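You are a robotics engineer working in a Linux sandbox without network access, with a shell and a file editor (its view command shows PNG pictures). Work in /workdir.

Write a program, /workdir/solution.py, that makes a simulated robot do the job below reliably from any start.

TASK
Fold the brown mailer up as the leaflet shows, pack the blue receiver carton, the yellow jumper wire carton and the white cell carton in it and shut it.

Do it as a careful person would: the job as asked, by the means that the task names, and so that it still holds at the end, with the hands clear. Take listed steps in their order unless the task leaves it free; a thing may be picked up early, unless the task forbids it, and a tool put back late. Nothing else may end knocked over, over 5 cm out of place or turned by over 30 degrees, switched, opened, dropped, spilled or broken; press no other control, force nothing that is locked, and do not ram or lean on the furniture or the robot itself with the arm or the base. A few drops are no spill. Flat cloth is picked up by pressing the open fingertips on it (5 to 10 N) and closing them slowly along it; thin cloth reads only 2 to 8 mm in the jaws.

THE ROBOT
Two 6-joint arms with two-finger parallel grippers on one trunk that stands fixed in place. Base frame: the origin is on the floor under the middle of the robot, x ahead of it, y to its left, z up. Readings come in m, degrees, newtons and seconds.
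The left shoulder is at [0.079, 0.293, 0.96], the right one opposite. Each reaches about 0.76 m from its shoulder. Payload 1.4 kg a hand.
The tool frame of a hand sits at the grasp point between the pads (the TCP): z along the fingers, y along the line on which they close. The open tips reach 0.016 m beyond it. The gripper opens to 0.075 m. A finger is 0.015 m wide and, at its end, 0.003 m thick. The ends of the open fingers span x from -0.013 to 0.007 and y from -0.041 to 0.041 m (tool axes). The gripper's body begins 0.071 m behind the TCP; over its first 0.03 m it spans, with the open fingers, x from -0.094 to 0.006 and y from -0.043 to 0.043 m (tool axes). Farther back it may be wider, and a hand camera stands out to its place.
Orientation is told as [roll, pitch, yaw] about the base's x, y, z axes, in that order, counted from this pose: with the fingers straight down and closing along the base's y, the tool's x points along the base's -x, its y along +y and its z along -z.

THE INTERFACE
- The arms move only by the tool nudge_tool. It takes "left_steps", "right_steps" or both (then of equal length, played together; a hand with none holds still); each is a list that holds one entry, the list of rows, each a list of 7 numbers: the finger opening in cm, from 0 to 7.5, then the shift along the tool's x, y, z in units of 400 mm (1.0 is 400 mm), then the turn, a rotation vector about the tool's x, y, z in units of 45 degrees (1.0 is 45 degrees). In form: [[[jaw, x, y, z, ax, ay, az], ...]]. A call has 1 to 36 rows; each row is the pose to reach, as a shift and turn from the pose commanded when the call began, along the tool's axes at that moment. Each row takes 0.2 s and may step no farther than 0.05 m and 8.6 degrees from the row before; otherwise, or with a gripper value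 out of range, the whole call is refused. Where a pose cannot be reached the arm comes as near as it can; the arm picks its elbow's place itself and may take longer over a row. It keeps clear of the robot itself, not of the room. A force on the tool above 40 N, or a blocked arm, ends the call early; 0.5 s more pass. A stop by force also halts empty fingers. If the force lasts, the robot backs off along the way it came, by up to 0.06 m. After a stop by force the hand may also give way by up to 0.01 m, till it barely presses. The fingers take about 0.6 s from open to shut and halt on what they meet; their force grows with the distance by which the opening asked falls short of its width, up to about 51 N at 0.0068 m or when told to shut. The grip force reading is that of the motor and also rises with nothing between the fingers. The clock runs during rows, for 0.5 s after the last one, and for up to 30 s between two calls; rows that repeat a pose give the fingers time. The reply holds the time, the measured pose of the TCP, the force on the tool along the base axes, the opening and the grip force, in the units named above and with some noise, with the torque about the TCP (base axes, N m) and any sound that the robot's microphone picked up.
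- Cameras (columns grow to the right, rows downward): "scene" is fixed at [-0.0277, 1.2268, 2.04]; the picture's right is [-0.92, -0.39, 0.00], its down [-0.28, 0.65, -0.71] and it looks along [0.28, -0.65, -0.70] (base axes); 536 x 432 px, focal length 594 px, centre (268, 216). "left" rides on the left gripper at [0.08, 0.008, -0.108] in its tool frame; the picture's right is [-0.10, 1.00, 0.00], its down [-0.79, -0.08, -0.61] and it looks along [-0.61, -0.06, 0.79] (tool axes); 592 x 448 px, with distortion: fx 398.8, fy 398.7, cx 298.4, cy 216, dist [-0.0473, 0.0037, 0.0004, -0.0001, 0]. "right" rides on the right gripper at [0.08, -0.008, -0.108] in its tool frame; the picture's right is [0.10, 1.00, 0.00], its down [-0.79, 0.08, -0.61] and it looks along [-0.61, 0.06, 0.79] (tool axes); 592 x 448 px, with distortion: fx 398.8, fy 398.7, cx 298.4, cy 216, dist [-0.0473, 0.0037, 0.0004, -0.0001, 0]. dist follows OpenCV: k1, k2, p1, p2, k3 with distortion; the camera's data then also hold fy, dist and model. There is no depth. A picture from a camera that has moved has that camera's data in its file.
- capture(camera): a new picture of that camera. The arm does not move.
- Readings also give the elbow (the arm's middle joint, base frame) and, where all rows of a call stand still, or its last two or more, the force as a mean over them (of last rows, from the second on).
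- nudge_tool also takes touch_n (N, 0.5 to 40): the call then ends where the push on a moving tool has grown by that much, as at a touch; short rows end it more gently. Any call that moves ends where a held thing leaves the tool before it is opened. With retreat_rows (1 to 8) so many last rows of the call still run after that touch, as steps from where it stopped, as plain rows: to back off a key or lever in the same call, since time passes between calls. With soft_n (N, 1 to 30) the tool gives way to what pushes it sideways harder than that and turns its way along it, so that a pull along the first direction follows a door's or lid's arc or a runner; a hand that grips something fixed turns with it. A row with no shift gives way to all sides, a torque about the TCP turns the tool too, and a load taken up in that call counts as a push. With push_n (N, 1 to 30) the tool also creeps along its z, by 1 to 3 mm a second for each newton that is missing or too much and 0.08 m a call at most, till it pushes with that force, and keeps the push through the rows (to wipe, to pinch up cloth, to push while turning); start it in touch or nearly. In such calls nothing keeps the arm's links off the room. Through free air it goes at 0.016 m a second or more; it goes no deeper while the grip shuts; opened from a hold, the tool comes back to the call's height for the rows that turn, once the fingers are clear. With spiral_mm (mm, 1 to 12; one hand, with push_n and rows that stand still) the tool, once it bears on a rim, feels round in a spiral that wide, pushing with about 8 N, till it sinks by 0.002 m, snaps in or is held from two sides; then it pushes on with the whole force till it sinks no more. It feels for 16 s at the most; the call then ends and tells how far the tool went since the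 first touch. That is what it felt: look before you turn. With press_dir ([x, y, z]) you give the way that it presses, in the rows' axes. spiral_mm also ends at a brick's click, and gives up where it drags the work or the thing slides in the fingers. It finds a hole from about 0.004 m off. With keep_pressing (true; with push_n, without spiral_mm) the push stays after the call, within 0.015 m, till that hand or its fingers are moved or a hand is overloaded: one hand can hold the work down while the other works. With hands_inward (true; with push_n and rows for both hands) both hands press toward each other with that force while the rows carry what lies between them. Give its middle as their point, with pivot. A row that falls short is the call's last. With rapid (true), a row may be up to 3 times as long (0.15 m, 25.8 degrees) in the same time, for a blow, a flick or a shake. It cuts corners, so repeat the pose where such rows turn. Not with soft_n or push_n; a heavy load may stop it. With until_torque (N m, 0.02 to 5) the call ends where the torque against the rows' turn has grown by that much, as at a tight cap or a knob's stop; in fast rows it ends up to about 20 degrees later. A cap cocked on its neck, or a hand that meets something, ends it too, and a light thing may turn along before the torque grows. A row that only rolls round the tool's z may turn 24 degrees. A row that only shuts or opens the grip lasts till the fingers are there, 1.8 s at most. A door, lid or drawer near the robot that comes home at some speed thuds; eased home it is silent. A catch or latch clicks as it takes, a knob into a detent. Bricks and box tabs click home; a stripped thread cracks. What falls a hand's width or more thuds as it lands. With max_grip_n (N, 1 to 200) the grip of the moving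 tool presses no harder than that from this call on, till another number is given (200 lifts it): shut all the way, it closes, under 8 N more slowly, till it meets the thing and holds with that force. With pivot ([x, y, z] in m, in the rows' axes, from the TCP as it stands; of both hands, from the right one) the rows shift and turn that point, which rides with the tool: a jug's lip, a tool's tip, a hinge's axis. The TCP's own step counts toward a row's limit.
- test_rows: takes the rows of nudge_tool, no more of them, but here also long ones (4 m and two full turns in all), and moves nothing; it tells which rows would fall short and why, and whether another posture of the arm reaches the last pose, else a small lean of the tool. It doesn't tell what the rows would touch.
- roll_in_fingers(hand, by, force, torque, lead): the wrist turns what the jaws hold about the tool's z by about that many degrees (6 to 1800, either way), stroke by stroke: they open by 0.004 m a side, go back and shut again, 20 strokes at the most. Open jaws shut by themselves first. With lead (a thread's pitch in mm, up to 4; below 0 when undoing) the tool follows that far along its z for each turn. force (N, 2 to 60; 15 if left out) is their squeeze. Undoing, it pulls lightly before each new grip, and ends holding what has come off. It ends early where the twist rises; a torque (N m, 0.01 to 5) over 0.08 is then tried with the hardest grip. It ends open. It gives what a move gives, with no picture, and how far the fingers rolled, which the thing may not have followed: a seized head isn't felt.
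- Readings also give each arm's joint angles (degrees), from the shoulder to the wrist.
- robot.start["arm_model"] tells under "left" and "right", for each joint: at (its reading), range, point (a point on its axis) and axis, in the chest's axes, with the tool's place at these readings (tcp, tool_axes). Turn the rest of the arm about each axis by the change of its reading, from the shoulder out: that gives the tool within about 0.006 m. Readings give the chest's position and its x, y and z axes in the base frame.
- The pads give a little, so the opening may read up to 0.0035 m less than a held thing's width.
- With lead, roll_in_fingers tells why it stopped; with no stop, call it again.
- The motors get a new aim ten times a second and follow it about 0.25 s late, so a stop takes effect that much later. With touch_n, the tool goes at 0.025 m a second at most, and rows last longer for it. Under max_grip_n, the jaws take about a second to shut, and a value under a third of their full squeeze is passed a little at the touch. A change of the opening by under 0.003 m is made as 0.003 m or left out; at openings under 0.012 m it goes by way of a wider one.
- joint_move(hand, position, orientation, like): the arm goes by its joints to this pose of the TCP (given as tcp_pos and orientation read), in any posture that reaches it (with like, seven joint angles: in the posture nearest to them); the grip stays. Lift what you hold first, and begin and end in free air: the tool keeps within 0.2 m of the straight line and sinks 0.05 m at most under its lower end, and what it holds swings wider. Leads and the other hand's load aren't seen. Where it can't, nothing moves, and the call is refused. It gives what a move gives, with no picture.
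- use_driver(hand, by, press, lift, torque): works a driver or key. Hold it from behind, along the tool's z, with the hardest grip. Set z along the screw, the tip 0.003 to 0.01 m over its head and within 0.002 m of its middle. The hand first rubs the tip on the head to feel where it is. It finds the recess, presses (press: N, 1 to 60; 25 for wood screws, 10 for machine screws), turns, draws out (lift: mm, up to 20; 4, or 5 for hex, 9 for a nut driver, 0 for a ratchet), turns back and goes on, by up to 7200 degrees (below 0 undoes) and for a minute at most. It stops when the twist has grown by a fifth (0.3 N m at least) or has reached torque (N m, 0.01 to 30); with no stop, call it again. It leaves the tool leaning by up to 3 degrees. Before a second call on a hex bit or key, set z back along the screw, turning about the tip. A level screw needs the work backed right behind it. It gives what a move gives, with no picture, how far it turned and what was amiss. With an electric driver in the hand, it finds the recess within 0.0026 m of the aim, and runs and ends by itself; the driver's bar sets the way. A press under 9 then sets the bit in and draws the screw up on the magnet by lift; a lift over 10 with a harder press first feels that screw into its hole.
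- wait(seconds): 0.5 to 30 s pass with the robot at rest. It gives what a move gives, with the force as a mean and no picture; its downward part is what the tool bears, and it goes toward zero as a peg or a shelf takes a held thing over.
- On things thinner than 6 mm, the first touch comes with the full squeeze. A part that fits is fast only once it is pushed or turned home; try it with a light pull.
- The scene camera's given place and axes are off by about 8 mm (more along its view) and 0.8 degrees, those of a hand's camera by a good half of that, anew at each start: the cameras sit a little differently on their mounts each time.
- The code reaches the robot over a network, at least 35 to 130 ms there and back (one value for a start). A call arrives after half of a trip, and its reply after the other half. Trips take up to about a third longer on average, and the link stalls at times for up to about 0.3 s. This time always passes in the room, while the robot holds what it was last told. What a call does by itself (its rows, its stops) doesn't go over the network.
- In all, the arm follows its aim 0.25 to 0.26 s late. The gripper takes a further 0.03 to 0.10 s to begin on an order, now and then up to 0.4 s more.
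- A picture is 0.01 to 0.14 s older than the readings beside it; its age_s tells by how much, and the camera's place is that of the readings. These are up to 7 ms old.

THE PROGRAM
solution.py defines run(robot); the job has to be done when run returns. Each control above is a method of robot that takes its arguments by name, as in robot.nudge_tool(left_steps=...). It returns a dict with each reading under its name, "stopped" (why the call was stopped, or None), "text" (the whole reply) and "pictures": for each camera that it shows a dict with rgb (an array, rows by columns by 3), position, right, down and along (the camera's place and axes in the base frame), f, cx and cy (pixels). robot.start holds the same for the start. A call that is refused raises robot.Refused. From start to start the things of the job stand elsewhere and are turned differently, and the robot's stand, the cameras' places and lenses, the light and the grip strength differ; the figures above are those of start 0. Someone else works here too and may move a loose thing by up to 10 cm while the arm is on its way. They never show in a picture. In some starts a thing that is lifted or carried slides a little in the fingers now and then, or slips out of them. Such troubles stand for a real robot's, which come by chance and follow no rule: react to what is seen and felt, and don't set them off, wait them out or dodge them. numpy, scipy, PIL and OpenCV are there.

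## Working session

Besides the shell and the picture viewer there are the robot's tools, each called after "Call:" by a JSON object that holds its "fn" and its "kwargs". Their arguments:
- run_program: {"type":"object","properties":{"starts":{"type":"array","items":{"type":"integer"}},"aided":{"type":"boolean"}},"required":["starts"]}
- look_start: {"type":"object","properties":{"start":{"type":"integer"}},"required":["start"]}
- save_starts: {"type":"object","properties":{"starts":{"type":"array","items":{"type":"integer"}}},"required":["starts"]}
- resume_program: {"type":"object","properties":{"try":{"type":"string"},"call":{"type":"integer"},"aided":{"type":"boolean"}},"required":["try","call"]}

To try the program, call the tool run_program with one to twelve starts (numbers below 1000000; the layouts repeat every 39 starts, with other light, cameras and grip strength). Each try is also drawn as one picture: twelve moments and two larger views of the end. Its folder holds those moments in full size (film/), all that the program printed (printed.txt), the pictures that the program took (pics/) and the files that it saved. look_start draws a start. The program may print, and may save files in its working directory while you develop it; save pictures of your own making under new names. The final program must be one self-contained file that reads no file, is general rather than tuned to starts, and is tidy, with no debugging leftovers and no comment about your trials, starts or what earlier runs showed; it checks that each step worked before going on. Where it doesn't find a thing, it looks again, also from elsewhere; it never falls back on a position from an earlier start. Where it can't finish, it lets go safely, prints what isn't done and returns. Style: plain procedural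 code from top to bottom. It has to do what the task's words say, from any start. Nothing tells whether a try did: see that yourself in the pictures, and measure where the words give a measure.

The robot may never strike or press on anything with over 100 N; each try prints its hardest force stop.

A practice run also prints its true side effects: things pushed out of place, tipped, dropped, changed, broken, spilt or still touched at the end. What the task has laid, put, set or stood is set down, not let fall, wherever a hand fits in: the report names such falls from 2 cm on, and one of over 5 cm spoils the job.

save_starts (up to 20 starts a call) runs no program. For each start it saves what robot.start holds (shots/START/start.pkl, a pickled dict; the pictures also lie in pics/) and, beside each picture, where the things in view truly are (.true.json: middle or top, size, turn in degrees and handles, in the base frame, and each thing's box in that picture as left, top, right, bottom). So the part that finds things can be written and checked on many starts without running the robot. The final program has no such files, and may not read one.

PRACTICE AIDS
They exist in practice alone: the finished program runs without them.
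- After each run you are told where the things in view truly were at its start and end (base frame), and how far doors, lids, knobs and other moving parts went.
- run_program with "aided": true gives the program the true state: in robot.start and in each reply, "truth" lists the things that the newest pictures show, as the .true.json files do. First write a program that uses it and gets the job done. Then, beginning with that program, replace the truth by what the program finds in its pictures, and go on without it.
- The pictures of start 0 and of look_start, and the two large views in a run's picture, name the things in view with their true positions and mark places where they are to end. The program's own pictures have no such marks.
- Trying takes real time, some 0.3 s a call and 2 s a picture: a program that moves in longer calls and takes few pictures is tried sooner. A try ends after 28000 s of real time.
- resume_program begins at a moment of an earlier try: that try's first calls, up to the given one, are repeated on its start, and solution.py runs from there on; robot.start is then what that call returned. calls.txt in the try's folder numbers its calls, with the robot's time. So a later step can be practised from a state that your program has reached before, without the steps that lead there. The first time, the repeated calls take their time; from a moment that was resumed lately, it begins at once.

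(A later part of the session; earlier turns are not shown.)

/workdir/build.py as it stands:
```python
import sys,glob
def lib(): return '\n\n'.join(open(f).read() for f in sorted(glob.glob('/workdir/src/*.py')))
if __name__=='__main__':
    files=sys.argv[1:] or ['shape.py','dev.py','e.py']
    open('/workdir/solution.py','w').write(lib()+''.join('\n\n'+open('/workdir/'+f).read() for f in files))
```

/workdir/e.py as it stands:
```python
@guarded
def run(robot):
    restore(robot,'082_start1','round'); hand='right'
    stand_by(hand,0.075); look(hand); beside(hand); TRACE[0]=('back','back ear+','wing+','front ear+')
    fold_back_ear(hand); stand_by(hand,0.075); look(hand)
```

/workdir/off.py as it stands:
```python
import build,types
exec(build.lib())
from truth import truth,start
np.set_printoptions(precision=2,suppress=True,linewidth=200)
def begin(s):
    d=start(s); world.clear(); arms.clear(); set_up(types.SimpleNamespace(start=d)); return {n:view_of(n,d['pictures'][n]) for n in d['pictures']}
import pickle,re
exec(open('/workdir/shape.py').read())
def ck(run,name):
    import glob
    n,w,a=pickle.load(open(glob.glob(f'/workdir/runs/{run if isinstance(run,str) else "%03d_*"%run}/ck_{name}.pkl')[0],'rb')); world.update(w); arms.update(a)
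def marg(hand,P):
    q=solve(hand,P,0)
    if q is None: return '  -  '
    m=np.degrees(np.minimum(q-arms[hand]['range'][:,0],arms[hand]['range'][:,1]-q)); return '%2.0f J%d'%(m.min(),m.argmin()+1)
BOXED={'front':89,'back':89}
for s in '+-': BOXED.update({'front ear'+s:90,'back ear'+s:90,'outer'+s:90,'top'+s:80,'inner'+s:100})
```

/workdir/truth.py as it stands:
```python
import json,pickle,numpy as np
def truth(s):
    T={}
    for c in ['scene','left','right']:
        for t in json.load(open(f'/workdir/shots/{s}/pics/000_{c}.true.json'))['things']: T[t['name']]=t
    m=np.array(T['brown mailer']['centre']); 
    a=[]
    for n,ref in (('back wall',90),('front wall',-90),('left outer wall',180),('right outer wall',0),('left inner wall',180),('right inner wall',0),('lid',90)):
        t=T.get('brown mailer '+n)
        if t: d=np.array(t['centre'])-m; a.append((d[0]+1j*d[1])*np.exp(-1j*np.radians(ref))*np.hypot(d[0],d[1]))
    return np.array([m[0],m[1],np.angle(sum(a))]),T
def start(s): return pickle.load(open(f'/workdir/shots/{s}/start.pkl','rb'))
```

```bash
cd /workdir && wc -l src/*.py dev.py shape.py e.py off.py
```

```text
  352 src/a_core.py
   43 src/b_0model.py
  197 src/b_vision.py
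   91 src/c_calib.py
  234 src/d_fold.py
  203 src/e_sides.py
  226 src/f_pack.py
  118 src/g_lid.py
   88 src/h_main.py
  137 dev.py
   77 shape.py
    5 e.py
   17 off.py
 1788 total
```

```bash
cd /workdir && cat src/a_core.py src/b_0model.py
```

```text
import re

import numpy as np
import cv2
from scipy.ndimage import map_coordinates
from scipy.optimize import least_squares
from scipy.spatial.transform import Rotation

HANDS = ("left", "right")
SIDE = {"left": -1, "right": 1}
TABLE = 0.740
BOARD = 0.003
TIP = np.array([0.0, 0.0, 0.016])
DOWN = np.diag([-1.0, 1.0, -1.0])
JOINTS = [0, 1, 3, 4, 5, 6]
STIFFNESS = np.array([80.0, 80.0, 80.0, 10.0, 10.0, 10.0])
FRICTION = np.radians([0.44, 1.47, 1.08, 1.28, 1.07, 1.02])
SAG = np.radians([0.0, -0.18, -0.18, 0.0, 0.0, 0.0])
X, Y, Z = np.eye(3)
GRIPPER_BODY = np.array([(x, y, z) for x in (-0.094, 0.008) for y in (-0.045, 0.045) for z in (-0.075, -0.107)])
GRIPPER_CAMERA = np.array([(x, y, z) for x in (0.072, 0.104) for y in (-0.022, 0.022) for z in (-0.12, -0.152)])

world = {}
arms = {}


class Unfinished(Exception):
    """A step that could not be done."""


class Hindered(Exception):
    """A move that ended before its goal."""


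# ---------------------------------------------------------------- geometry

def turn(vector):
    """The rotation matrix of a rotation vector."""
    return cv2.Rodrigues(np.asarray(vector, float))[0]


def spin(axis, degrees):
    return turn(np.asarray(axis, float) * np.radians(degrees))


def turn_of(matrix):
    return Rotation.from_matrix(matrix).as_rotvec()


def unit(vector):
    vector = np.asarray(vector, float)
    return vector / np.linalg.norm(vector, axis=-1, keepdims=True)


def frame(axes=np.eye(3), origin=(0, 0, 0)):
    result = np.eye(4)
    result[:3, :3] = axes
    result[:3, 3] = origin
    return result


def place(pose, points):
    return np.asarray(points, float) @ pose[:3, :3].T + pose[:3, 3]


def flat_frame(x, y, angle, z=TABLE):
    return frame(turn(Z * angle), (x, y, z))


def heading(pose):
    return np.arctan2(pose[1, 0], pose[0, 0])


def wrap(angle):
    return (angle + np.pi) % (2 * np.pi) - np.pi


def blend(a, b, share):
    step = turn_of(b[:3, :3] @ a[:3, :3].T)
    return frame(turn(step * share) @ a[:3, :3], a[:3, 3] + share * (b[:3, 3] - a[:3, 3]))


def gap(a, b):
    """Distance in m and angle in degrees between two poses."""
    return (np.linalg.norm(a[:3, 3] - b[:3, 3]),
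            np.degrees(np.linalg.norm(turn_of(a[:3, :3] @ b[:3, :3].T))))


def shifted(pose, step):
    return frame(pose[:3, :3], pose[:3, 3] + step)


# -------------------------------------------------------------- kinematics

def forward(hand, q, jacobian=False):
    """The pose of the fingertips at the joint angles q."""
    arm = arms[hand]
    axes, origin = np.eye(3), np.zeros(3)
    points, lines = np.empty((6, 3)), np.empty((6, 3))
    for i in range(6):
        point, line = arm["point"][i], arm["axis"][i]
        points[i], lines[i] = axes @ point + origin, axes @ line
        axes = axes @ turn(line * (q[i] - arm["at"][i]))
        origin = points[i] - axes @ point
    pose = frame(axes, origin) @ arm["home"]
    if jacobian:
        return pose, np.vstack([np.cross(lines, pose[:3, 3] - points).T, lines.T])
    return pose


def inverse(hand, pose, q):
    """Joint angles near q for a pose of the fingertips, and by how much they miss it."""
    low, high = arms[hand]["range"].T
    weight = np.array([1, 1, 1, 0.1, 0.1, 0.1])
    q = np.array(q, float)
    for _ in range(40):
        now, jacobian = forward(hand, q, True)
        error = weight * np.r_[pose[:3, 3] - now[:3, 3], turn_of(pose[:3, :3] @ now[:3, :3].T)]
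        if np.linalg.norm(error) < 1e-5:
            break
        jacobian = jacobian * weight[:, None]
        push = jacobian.T @ error
        jacobian[:, ((q <= low) & (push < 0)) | ((q >= high) & (push > 0))] = 0
        step = jacobian.T @ np.linalg.solve(jacobian @ jacobian.T + 1e-5 * np.eye(6), error)
        if np.abs(step).max() < 1e-6:
            break
        q = np.clip(q + step * min(1, 0.3 / np.abs(step).max()), low, high)
    return q, np.linalg.norm(error)


def read_pose(hand):
    reply = world["reply"]
    axes = Rotation.from_euler("xyz", reply[hand + "_orientation"], degrees=True).as_matrix() @ DOWN
    return frame(axes, reply[hand + "_tcp_pos"] + axes @ TIP)


def read_joints(hand):
    q = np.radians(np.array(world["reply"][hand + "_joint angles"])[JOINTS])
    return inverse(hand, read_pose(hand), q)[0]


def true_pose(hand):
    """Where the fingertips are, by the readings and the calibration."""
    return forward(hand, read_joints(hand) + arms[hand]["offset"])


def set_up(robot):
    world.update(robot=robot, reply=robot.start, clicks=0, carrying=False)
    chest = np.array([0.0, 0.0, round(robot.start["chest position"][2], 3)])
    for hand in HANDS:
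        model = robot.start["arm_model"][hand]
        axes = Rotation.from_matrix(np.array(model["tool_axes"]).T).as_matrix()
        arms[hand] = arm = {
            "at": np.radians(np.array(model["at"])[JOINTS]),
            "range": np.radians(np.array(model["range"])[JOINTS]),
            "point": np.array(model["point"])[JOINTS] + chest,
            "axis": unit(np.array(model["axis"])[JOINTS]),
            "home": frame(axes, model["tcp"] + chest + axes @ TIP),
            "offset": np.zeros(6),
            "lead": np.zeros(6),
            "force": np.zeros(6),
            "jaw": 0.075,
            "mount": camera_mount(hand),
        }
        arm["q"] = read_joints(hand)
        arm["goal"] = arm["sent"] = forward(hand, arm["q"])


def camera_mount(hand):
    """The nominal pose of a hand's camera in the frame of the fingertips."""
    side = SIDE[hand]
    right, along = unit([0.1 * side, 1.0, 0.0]), unit([-0.6094, 0.0609 * side, 0.7905])
    axes = Rotation.from_matrix(np.array([right, np.cross(along, right), along]).T).as_matrix()
    return frame(axes, np.array([0.08, -0.008 * side, -0.108]) - TIP)


# ------------------------------------------------------------------ motion

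def play(aims, **options):
    """One call of rows (commanded pose, opening) for each moving hand; tells what cut it short, if anything."""
    to_tcp, steps = frame(origin=-TIP), {}
    for hand, rows in aims.items():
        back = np.linalg.inv(arms[hand]["sent"] @ to_tcp)
        steps[hand + "_steps"] = [[]]
        for pose, jaw in rows[:36]:
            step = back @ pose @ to_tcp
            row = np.r_[100 * jaw, step[:3, 3] / 0.4, turn_of(step[:3, :3]) / np.radians(45)]
            steps[hand + "_steps"][0].append(row.tolist())
            arms[hand]["sent"], arms[hand]["jaw"] = pose, jaw
    reply = world["reply"] = world["robot"].nudge_tool(**steps, **options)
    world["clicks"] += reply["text"].count("click")
    return reply["stopped"] or ("a pose was out of reach" if "out of reach" in reply["text"] else "")


def send(aims, **options):
    """Plays any number of rows. A stop also unloads the resting hand, which then gets its command again."""
    while any(aims.values()):
        aims, played = within_steps(aims), 36
        trouble = play(aims, **options)
        if world["reply"]["stopped"]:
            for hand in set(HANDS) - set(aims):
                row, arms[hand]["sent"] = (arms[hand]["sent"], arms[hand]["jaw"]), adopt_pose(hand)
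                if play(within_steps({hand: [row]})):
                    synchronise(hand)
        if "left the tool" in trouble and not world["carrying"]:
            for hand in aims:
                arms[hand]["sent"] = adopt_pose(hand)
            played = max(1, int((re.findall(r"row (\d+)", trouble) or [1])[0]) - 1)
        elif trouble:
            for hand in aims:
                synchronise(hand)
            raise Hindered(trouble)
        aims = {hand: rows[played:] for hand, rows in aims.items()}


def adopt_pose(hand):
    """Makes the pose that the arm is commanded to known, by a joint move to where it stands."""
    pose = forward(hand, read_joints(hand))
    angles = Rotation.from_matrix(pose[:3, :3] @ DOWN).as_euler("xyz", degrees=True)
    try:
        world["reply"] = world["robot"].joint_move(hand=hand, position=place(pose, -TIP).tolist(), orientation=angles.tolist(),
                                                   like=world["reply"][hand + "_joint angles"])
    except world["robot"].Refused:
        pass
    return pose


def synchronise(hand):
    """Gives up the arm's goal for the pose in which it stands."""
    arm = arms[hand]
    arm.update(q=read_joints(hand) + arm["offset"], lead=np.zeros(6), force=np.zeros(6))
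    arm.update(sent=adopt_pose(hand), goal=forward(hand, arm["q"]))


def command(hand):
    """The pose to ask for, so that the soft joints come to rest at their goal and bear the wanted force."""
    arm = arms[hand]
    low, high = arm["range"].T
    strain = forward(hand, arm["q"], True)[1].T @ arm["force"] / STIFFNESS
    q = arm["q"] - arm["offset"] + arm["lead"] + SAG + strain
    return forward(hand, np.clip(q, low + 0.002, high - 0.002))


def plan(hand, stops, speed, jaw):
    """Rows through poses or (pose, force or wrench) pairs, with a lead on each joint that makes up for its friction."""
    arm = arms[hand]
    rows = []
    for stop in stops:
        pose, force = stop if isinstance(stop, tuple) else (stop, np.zeros(3))
        force = np.r_[force, np.zeros(6 - len(force))]
        begin, before = arm["goal"], arm["force"]
        distance, angle = gap(begin, pose)
        count = int(np.ceil(max(1, distance / (0.2 * speed) - 0.01, angle / 5.5, np.linalg.norm(force - before) / 3)))
        for share in np.arange(1, count + 1) / count:
            q = inverse(hand, blend(begin, pose, share), arm["q"])[0]
            limit = np.maximum(FRICTION, np.abs(arm["lead"]))
            arm["lead"] = np.clip(arm["lead"] + 8 * (q - arm["q"]), -limit, limit)
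            if np.abs(q - arm["q"]).max() > 1e-3:
                arm["lead"] = np.clip(arm["lead"], -FRICTION, FRICTION)
            arm["q"], arm["force"] = q, before + share * (force - before)
            rows.append((command(hand), jaw))
        arm["goal"] = pose
    return rows


def within_steps(aims):
    """Splits rows, for all hands alike, wherever one would step too far."""
    result = {hand: [] for hand in aims}
    last = {hand: arms[hand]["sent"] for hand in aims}
    for row in zip(*aims.values()):
        now = dict(zip(aims, row))
        parts = max(int(np.ceil((np.array(gap(last[hand], now[hand][0])) / (0.045, 8.0)).max())) for hand in aims)
        parts = max(parts, 1)
        for hand, (pose, jaw) in now.items():
            result[hand] += [(blend(last[hand], pose, (k + 1) / parts), jaw) for k in range(parts)]
            last[hand] = pose
    return result


def move(paths, speed=0.15, jaw=None, rest=0, **options):
    """Takes the fingertips of one hand or both through lists of poses."""
    aims = {}
    for hand, poses in paths.items():
        opening = jaw.get(hand) if isinstance(jaw, dict) else jaw
        rows = plan(hand, poses, speed, arms[hand]["jaw"] if opening is None else opening)
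        aims[hand] = rows
    count = max(len(rows) for rows in aims.values()) + rest
    send({hand: rows + rows[-1:] * (count - len(rows)) for hand, rows in aims.items()}, **options)


def go(hand, *poses, speed=0.2, jaw=None, rest=0):
    move({hand: list(poses)}, speed, jaw, rest)


def settle(*hands, within=0.0012):
    """Corrects what friction has left of a move through free air."""
    for _ in range(4):
        aims = {}
        for hand in hands:
            arm = arms[hand]
            if gap(true_pose(hand), forward(hand, arm["q"]))[0] < within:
                continue
            error = arm["q"] - arm["offset"] - read_joints(hand)
            held = (arm["lead"] + error) * np.sign(error)
            fresh = np.sign(error) * np.maximum(held, 0.85 * FRICTION)
            arm["lead"] = np.where(np.abs(error) > np.radians(0.1), fresh, arm["lead"] * 0.8)
            aims[hand] = [(command(hand), arm["jaw"])] * 3
        if not aims:
            return
        send(aims)


def tool(position, yaw=0.0, pitch=0.0, roll=0.0):
    """A pose of the fingertips: straight down, then rolled, pitched and turned."""
    return frame(spin(Z, yaw) @ spin(Y, pitch) @ spin(X, roll) @ DOWN, position)


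def bearing(hand, point):
    base = arms[hand]["point"][0]
    return np.degrees(np.arctan2(point[1] - base[1], point[0] - base[0]))


def solve(hand, pose, margin=3.0):
    """Joint angles for a pose that keep clear of the joints' limits, or None."""
    low, high = arms[hand]["range"].T
    for twist in (0.0, 1.5, -1.5):
        q, miss = inverse(hand, pose, np.array([np.radians(bearing(hand, pose[:3, 3])), 0.6, 1.6, 0.9, 1.57, twist]))
        if miss < 1e-4 and np.minimum(q - low, high - q).min() > np.radians(margin):
            return q
    return None


def fits(hand, pose, margin=8.0):
    """Whether the arm reaches a pose with room to spare and the gripper stays clear of the robot's own shelf."""
    corners = place(pose, np.vstack([GRIPPER_BODY, GRIPPER_CAMERA]))
    return bool(np.all((corners[:, 0] > 0.18) | (corners[:, 2] > 0.9) & (corners[:, 0] > 0.13))) and solve(hand, pose, margin) is not None


def joint_path(hand, begin, pose):
    """Poses from the joint angles begin to a pose, each joint turning evenly, no lower than the straight line."""
    end = solve(hand, pose, 0.5)
    if end is None:
        raise Hindered("a pose was out of reach")
    shares = np.linspace(0, 1, 2 + int(np.abs(end - begin).max() / 0.1))[1:]
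    poses = [forward(hand, begin + (end - begin) * share) for share in shares]
    for stop, share in zip(poses, shares):
        stop[2, 3] = max(stop[2, 3], forward(hand, begin)[2, 3] * (1 - share) + pose[2, 3] * share)
    return poses


def travel(hand, pose, jaw=None, speed=0.25, rest=0):
    go(hand, *joint_path(hand, arms[hand]["q"], pose), speed=speed, jaw=jaw, rest=rest)
# -------------------------------------------------------------- the mailer
# Its frame: the middle of the base's underside, x to the right wall, y to the lid. Each panel is told as it
# lies in the flat blank: the panel it hangs on, the way that leads away from that, the crease's distance
# from the middle, and its corners in mm. Panels that come in pairs end in "+" and "-".

def both_halves(half):
    return half + [(-x, y) for x, y in half[::-1]]


def make_panels():
    middle = {
        "base": (None, Y, 0, both_halves([(90.9, -54), (90.9, 54)])),
        "front": ("base", -Y, 54, both_halves([(0, -106.6), (7, -109.6), (10, -116.6), (87.3, -116.6), (87.3, -54)])),
        "back": ("base", Y, 54, both_halves([(87.3, 54), (87.3, 117.2)])),
        "lid": ("back", Y, 117.2, both_halves([(79.3, 117.2), (79.3, 222)])),
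        "tuck": ("lid", Y, 222, both_halves([(76, 222), (76, 265), (71, 277), (60, 281.5)]))}
    paired = {
        "front ear": ("front", 87.3, [(87.3, -114.8), (111, -113.5), (135.6, -100), (135.6, -61), (132, -58), (87.3, -58)]),
        "back ear": ("back", 87.3, [(87.3, 58), (132, 58), (135.6, 61), (135.6, 100), (111, 113.5), (87.3, 114.8)]),
        "wing": ("lid", 79.3, [(79.3, 118), (90, 120), (101, 125.5), (111, 133), (122, 146), (133, 164), (133, 196),
                               (79.3, 216)]),
        "outer": ("base", 90.9, [(90.9, -55.5), (153.9, -55.5), (153.9, 55.5), (90.9, 55.5)]),
        "top": ("outer", 153.9, [(153.9, -52.3), (160.6, -52.3), (160.6, 52.3), (153.9, 52.3)]),
        "inner": ("top", 160.6, [(160.6, -52), (220.3, -48.3), (220.3, 48.3), (160.6, 52)])}
    panels = {name: (parent, way, crease / 1000, np.array(corners) / 1000)
              for name, (parent, way, crease, corners) in middle.items()}
    for sign, side in (("+", 1), ("-", -1)):
        for name, (parent, crease, corners) in paired.items():
            panels[name + sign] = (parent + sign if parent in paired else parent, side * X, crease / 1000,
                                   np.array(corners[::side]) * (side, 1) / 1000)
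    return panels


PANELS = make_panels()


def panel_poses(box, angles):
    """For each panel, the pose that takes it from the flat blank to where it is at these crease angles."""
    poses = {None: box}
    for name, (parent, way, crease, _) in PANELS.items():
        axes, pivot = spin(np.cross(way, Z), angles.get(name, 0.0)), way * crease + Z * BOARD / 2
        poses[name] = poses[parent] @ frame(axes, pivot - axes @ pivot)
    return poses
```

```bash
cd /workdir && cat src/b_vision.py src/c_calib.py
```

```text
# ----------------------------------------------------------------- cameras

def take(name):
    """A picture with its lens and, for a hand's camera, the joint angles that go with it."""
    data = world["robot"].capture(camera=name)["pictures"][name]
    return view_of(name, data)


def view_of(name, data):
    axes = Rotation.from_matrix(np.array([data["right"], data["down"], data["along"]]).T).as_matrix()
    view = {"name": name, "rgb": np.asarray(data["rgb"]), "pose": frame(axes, data["position"]),
            "focal": np.array([data["f"], data.get("fy", data["f"])]),
            "centre": np.array([data["cx"], data["cy"]]) - 0.5,
            "lens": np.array(data.get("dist", np.zeros(5)), float)}
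    if name in HANDS:
        arm = arms[name]
        view["q"] = inverse(name, view["pose"] @ np.linalg.inv(camera_mount(name)), read_joints(name))[0]
        view["jaw"] = world["reply"][name + "_grip_width"]
        view["pose"] = forward(name, view["q"] + arm["offset"]) @ arm["mount"]
    elif "scene" in world:
        view["pose"] = world["scene"]
    view["free"] = free_pixels(view)
    return view


def project(view, points, pose=None):
    pose = view["pose"] if pose is None else pose
    local = (np.asarray(points) - pose[:3, 3]) @ pose[:3, :3]
    depth = np.maximum(local[..., 2], 1e-3)
    x, y = local[..., 0] / depth, local[..., 1] / depth
    square = np.minimum(x * x + y * y, 2.0)
    k1, k2, p1, p2, k3 = view["lens"]
    gain = 1 + square * (k1 + square * (k2 + square * k3))
    bent = np.stack([x * gain + 2 * p1 * x * y + p2 * (square + 2 * x * x),
                     y * gain + 2 * p2 * x * y + p1 * (square + 2 * y * y)], -1)
    return bent * view["focal"] + view["centre"]


def sample(image, pixels, outside=np.nan, order=1):
    return map_coordinates(image, [pixels[..., 1], pixels[..., 0]], order=order, cval=outside)


FINGER = np.array([(0.0065, 0.0, 0.0), (0.0065, 0.0025, 0.0), (-0.006, 0.0, 0.0), (-0.006, 0.0025, 0.0),
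                   (0.0065, 0.0, -0.075), (0.0065, 0.027, -0.072), (-0.075, 0.0, -0.062), (-0.075, 0.027, -0.062)])


def finger_corners(jaw):
    return [(FINGER + (0, jaw / 2, 0)) * (1, side, 1) for side in (-1, 1)]


def free_pixels(view):
    """Zero where the camera's own gripper may be in the picture."""
    free = np.ones(view["rgb"].shape[:2], np.uint8)
    if view["name"] in HANDS:
        arm = arms[view["name"]]
        body = [(x, y, -0.072) for x in (0.004, -0.09) for y in (-0.06, 0.06)] + [(0.004, y, -0.1) for y in (-0.06, 0.06)]
        for corners in finger_corners(view["jaw"]) + [np.array(body)]:
            pixels = project(view, corners, arm["mount"]).clip(-2000, 2000)
            cv2.fillConvexPoly(free, cv2.convexHull(pixels.round().astype(np.int32)), 0)
        width = 7 if arm.get("calibrated") else 41
        free = cv2.erode(free, cv2.getStructuringElement(cv2.MORPH_ELLIPSE, (width, width)))
    return free


def top_view(view, image, xs, ys, z, pose=np.eye(4)):
    """An image as seen on a level grid; NaN where the camera doesn't see the grid."""
    gx, gy = np.meshgrid(xs, ys)
    pixels = project(view, place(pose, np.stack([gx, gy, np.full_like(gx, z)], -1)))
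    return np.where(sample(view["free"], pixels, 0, 0) > 0, sample(image, pixels), np.nan)


def warmth(view, blur=0.8):
    """Log of red over blue: about 0.45 on card and 0 on the table."""
    rgb = cv2.GaussianBlur(view["rgb"].astype(np.float32), (0, 0), blur) + 4
    return np.log(rgb[..., 0] / rgb[..., 2])


def card_votes(view):
    """+1 where the picture has the card's colour, -1 on plain grey, 0 where it can't tell."""
    rgb = cv2.GaussianBlur(view["rgb"].astype(np.float32), (0, 0), 1.0) + 4
    warm, red = np.log(rgb[..., 0] / rgb[..., 2]), np.log(rgb[..., 0] / rgb[..., 1])
    lit = rgb[..., 1] > 0.45 * np.percentile(rgb[..., 1], 80)
    card = (warm > 0.2) & (warm < 0.7) & (red > 0) & (red < 0.27)
    return np.where(lit, np.where(card, 1.0, -1.0), 0.0).astype(np.float32)


# --------------------------------------------------------------- the blank
# Its frame: the middle of the base's underside, x to the right wall, y to the lid.

HALF_OUTLINE = np.array([
    (10, -116.6), (87.3, -116.6), (87.3, -114.8), (111, -113.5), (135.6, -100), (135.6, -61), (132, -58),
    (90, -58), (90, -55.5), (153.9, -55.5), (153.9, -52.3), (220.3, -48.3), (220.3, 48.3), (153.9, 52.3),
    (153.9, 55.5), (90, 55.5), (90, 58), (132, 58), (135.6, 61), (135.6, 100), (111, 113.5), (87.3, 114.8),
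    (80, 118), (90, 120), (101, 125.5), (111, 133), (122, 146), (133, 164), (133, 196), (81, 215.5),
    (81, 222), (76, 222), (76, 265), (71, 277), (60, 281.5), (0, 281.5)]) / 1000
OUTLINE = np.vstack([HALF_OUTLINE, HALF_OUTLINE[::-1] * (-1, 1)])
SLOT = np.array([(82, 17), (82, 39), (86.5, 39), (86.5, 17)]) / 1000


def outline_marks():
    """Points along the blank's cut edges and slots, with their outward directions."""
    edges = list(zip(HALF_OUTLINE, HALF_OUTLINE[1:]))
    for slot in (SLOT, SLOT[::-1] * (1, -1)):
        edges += list(zip(slot, np.roll(slot, -1, 0)))
    points, outward = [], []
    for a, b in edges:
        length = np.linalg.norm(b - a)
        if length < 0.008 or 0.055 < abs(a[1]) < 0.059 and a[1] == b[1]:
            continue
        for along in np.arange(0.003, length - 0.0029, 0.005):
            for side in (1, -1):
                points.append(np.r_[(a + (b - a) * along / length) * (side, 1), BOARD])
                outward.append(np.array([(b[1] - a[1]) * side, a[0] - b[0], 0]) / length)
    return np.array(points), np.array(outward)


def search_blank(views, near=None):
    """The flat blank's rough pose and how well it fits, by matching its shape to the card's colour."""
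    cell, half = 0.005, 64
    xs, ys, angles = np.arange(-0.15, 1.0, cell), np.arange(-0.5, 0.8, cell), np.radians(np.arange(0, 360, 3))
    if near is not None:
        xs, ys = (near[axis, 3] + cell * np.arange(-half - 12, half + 13) for axis in (0, 1))
        angles = heading(near) + np.radians(np.arange(-12, 13, 2))
    votes = sum(np.nan_to_num(top_view(v, card_votes(v), xs, ys, TABLE + BOARD)) for v in views)
    votes, best = np.clip(votes, -1, 1).astype(np.float32), (-1, None)
    for angle in angles:
        shape = np.zeros((2 * half + 1,) * 2, np.uint8)
        corners = OUTLINE @ turn(Z * angle)[:2, :2].T / cell + half
        cv2.fillPoly(shape, [(corners * 16).round().astype(np.int32)], 1, shift=4)
        rim = cv2.dilate(shape, np.ones((9, 9), np.uint8)) - shape
        pattern = (0.5 * shape / shape.sum() - 0.5 * rim / rim.sum()).astype(np.float32)
        _, score, _, (i, j) = cv2.minMaxLoc(cv2.matchTemplate(votes, pattern, cv2.TM_CCORR))
        if score > best[0]:
            best = (score, flat_frame(xs[i + half], ys[j + half], angle))
    return best[1], best[0]


def find_edges(view, image, points, outward, reach, least, pose=None):
    """Seeks a fall of the image across each mark; gives the marks found, their pixels and directions."""
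    pixels = project(view, points, pose)
    along = project(view, points + np.cross(Z, outward) * 1e-3, pose) - pixels
    across = unit(along[:, ::-1] * (1, -1) + 1e-9)
    across *= np.sign(((project(view, points + outward * 1e-3, pose) - pixels) * across).sum(1))[:, None]
    steps = np.arange(-reach - 1, reach + 1.01, 0.25)
    line = pixels[:, None] + steps[:, None] * across[:, None]
    profile = sample(image, line)
    fall = np.nan_to_num(profile[:, :-8] - profile[:, 8:]) * sample(view["free"], line[:, 4:-4], 0, 0)
    index = fall.argmax(1)
    found = (fall.max(1) > least) & (index > 0) & (index < fall.shape[1] - 1)
    found &= sample(view["free"], pixels, 0, 0) > 0
    return found, (pixels + steps[4:-4][index][:, None] * across)[found], across[found]


def nudged(pose, change):
    return frame(turn(change[:3]) @ pose[:3, :3], pose[:3, 3] + change[3:])


def fit_camera(view, blank, reaches=(20, 12, 8, 5, 3, 2)):
    """Fits the camera's pose to the blank's edges, and keeps in the view how the camera sees the blank."""
    rgb = cv2.GaussianBlur(view["rgb"].astype(np.float32), (0, 0), 0.8)
    image = rgb[..., 0] - rgb[..., 2]
    marks, outward = outline_marks()
    points, outward = place(blank, marks), outward @ blank[:3, :3].T
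    pose = view["pose"]
    for reach in reaches:
        found, pixels, across = find_edges(view, image, points, outward, reach, 12, pose)
        if found.sum() < 30:
            return False

        def misses(change):
            now = nudged(pose, change)
            prior = np.r_[turn_of(now[:3, :3] @ view["pose"][:3, :3].T) / 0.03, (now - view["pose"])[:3, 3] / 0.008]
            return np.r_[((project(view, points[found], now) - pixels) * across).sum(1), prior * reach / 4]

        fit = least_squares(misses, np.zeros(6), loss="cauchy", f_scale=max(0.5, reach / 4))
        pose = nudged(pose, fit.x)
    good = np.abs(fit.fun[:-6]) < 1.2
    view["sees"] = np.linalg.inv(pose) @ blank
    seen = sample(view["free"], project(view, points, pose), 0, 0).sum()
    log('fit', view['name'], good.sum(), seen)
    return good.sum() > max(40, 0.55 * seen)


def fingertip_pixels(views):
    """Where the two open fingers end in a hand's pictures."""
    grey = np.percentile([view["rgb"].astype(np.float32).mean(2) for view in views], 70, axis=0)
    mount = camera_mount(views[0]["name"])
    tips = []
    for corners in finger_corners(views[0]["jaw"]):
        u, v = project(views[0], corners[0], mount).round().astype(int)
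        patch = cv2.resize(grey[v - 35:v + 55, u - 45:u + 45], None, fx=4, fy=4, interpolation=cv2.INTER_CUBIC)
        dark = patch < (np.percentile(patch[240:], 10) + np.median(patch[:80])) / 2
        _, labels, stats, _ = cv2.connectedComponentsWithStats(dark.astype(np.uint8))
        rows, columns = np.nonzero(labels == 1 + stats[1:, cv2.CC_STAT_AREA].argmax())
        end = np.argsort(rows, kind="stable")[:600]
        tips.append((np.array([columns[end].mean(), rows[end].mean()]) + 0.5) / 4 - 0.5 + (u - 45, v - 35))
    return np.array(tips)
# ------------------------------------------------------------- calibration

def park_pose(hand):
    side = SIDE[hand]
    return tool((0.25, -0.36 * side, 0.93), yaw=15 * side)


def looking_pose(hand, target, distance, yaw, pitch, roll=0.0):
    """A pose from which the hand's camera has the target in the clear part of its picture."""
    camera = tool((0, 0, 0), yaw, pitch, roll) @ arms[hand]["mount"]
    sight = camera[:3, :3] @ unit([0, -0.2, 1])
    return tool(target - distance * sight - camera[:3, 3], yaw, pitch, roll)


def hand_corners(jaw=0.075):
    return np.vstack([GRIPPER_BODY, GRIPPER_CAMERA, *finger_corners(jaw)])


def survey(blank, count):
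    """Pictures of the flat blank by each hand in turn, from postures that differ as much as they can."""
    views = []
    for hand in HANDS:
        middle = place(blank, BLANK_MIDDLE)
        target = middle + 0.04 * unit((arms[hand]["point"][0] - middle) * (1, 1, 0))
        poses = [looking_pose(hand, target, distance, bearing(hand, target) + yaw, pitch, roll) for distance in (0.27, 0.34)
                 for yaw in (-60, -30, 0, 30, 60) for pitch in (-25, -5, 15) for roll in (-25, 0, 25)]
        corners = [place(pose, hand_corners()) for pose in poses]
        poses = [pose for pose, points in zip(poses, corners) if points[:, 2].min() > TABLE + 0.06 and points[:, 0].max() < 0.62
                 and (SIDE[hand] * points[:, 1]).max() < 0.22 and fits(hand, pose)]
        postures, used = np.array([solve(hand, pose) for pose in poses]), [view["q"] for view in world["views"] if view["name"] == hand]
        for _ in range(min(count, len(poses))):
            news = np.min([np.linalg.norm(postures - q, axis=1) for q in used or [arms[hand]["q"]]], axis=0)
            used.append(postures[news.argmax()])
            travel(hand, poses[news.argmax()], 0.075, rest=2)
            view = take(hand)
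            if fit_camera(view, search_blank([view], blank)[0]):
                views.append(view)
        travel(hand, park_pose(hand))
    return views


def calibrate(views, blank):
    """Adds pictures of the blank at one place; fits the joints' zero errors, the cameras' mounts and that place."""
    world["views"] += [dict(view, blank=len(world["blanks"])) for view in views]
    world["blanks"].append(np.r_[blank[:2, 3], heading(blank)])
    own = {hand: [view for view in world["views"] if view["name"] == hand] for hand in HANDS}
    tips = {hand: fingertip_pixels(own[hand]) for hand in HANDS}
    tip_marks = np.array([(0.0047, side * (0.0375 + 0.0012), 0) for side in (-1, 1)])
    middle = np.array([0, 0.03, BOARD])

    def misses(values):
        backs, result = [np.linalg.inv(flat_frame(*row)) for row in values[24:].reshape(-1, 3)], []
        for hand, part in zip(HANDS, values[:24].reshape(2, 12)):
            mount = nudged(camera_mount(hand), part[6:])
            result += [part[:6] / 0.025, part[6:9] / 0.006, part[9:] / 0.003,
                       (project(own[hand][0], tip_marks, mount) - tips[hand]).ravel() / 0.5]
            for view in own[hand]:
                error = backs[view["blank"]] @ forward(hand, view["q"] + part[:6]) @ mount @ view["sees"]
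                result += [(place(error, middle) - middle) / 0.0008, turn_of(error[:3, :3]) / 0.005]
        return np.concatenate(result)

    fit = least_squares(misses, np.r_[np.zeros(24), np.ravel(world["blanks"])], loss="soft_l1", f_scale=2.0, x_scale=0.01)
    for hand, part in zip(HANDS, fit.x[:24].reshape(2, 12)):
        arm = arms[hand]
        log(hand, np.degrees(part[:6]), np.degrees(part[6:9]), part[9:] * 1000)
        arm["q"] = arm["q"] - arm["offset"] + part[:6]
        arm.update(offset=part[:6], mount=nudged(camera_mount(hand), part[6:]), calibrated=True, goal=forward(hand, arm["q"]))
    world.update(box=flat_frame(*fit.x[-3:]), angles={})
    log("calibrated", len(views), np.sqrt(np.mean(fit.fun ** 2)), np.abs(fit.fun).max(), fit.x[-3:])
    scene = take("scene")
    if fit_camera(scene, search_blank([scene], world["box"])[0], (5, 3, 2)):
        world["scene"] = world["box"] @ np.linalg.inv(scene["sees"])


def find_mailer():
    """Finds the flat blank and calibrates both arms and all cameras on it."""
    for hand in HANDS:
        synchronise(hand)
    move({hand: [park_pose(hand)] for hand in HANDS}, 0.2, 0.075, 2)
    world.update(views=[], blanks=[])
    blank, score = search_blank([take(name) for name in ("scene", *HANDS)])
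    log("search", score)
    calibrate(survey(blank, 5), blank)
    found_box()


def calibrate_again():
    for hand in HANDS:
        travel(hand, park_pose(hand))
    calibrate(survey(world["box"], 4), world["box"])
    found_box()
```

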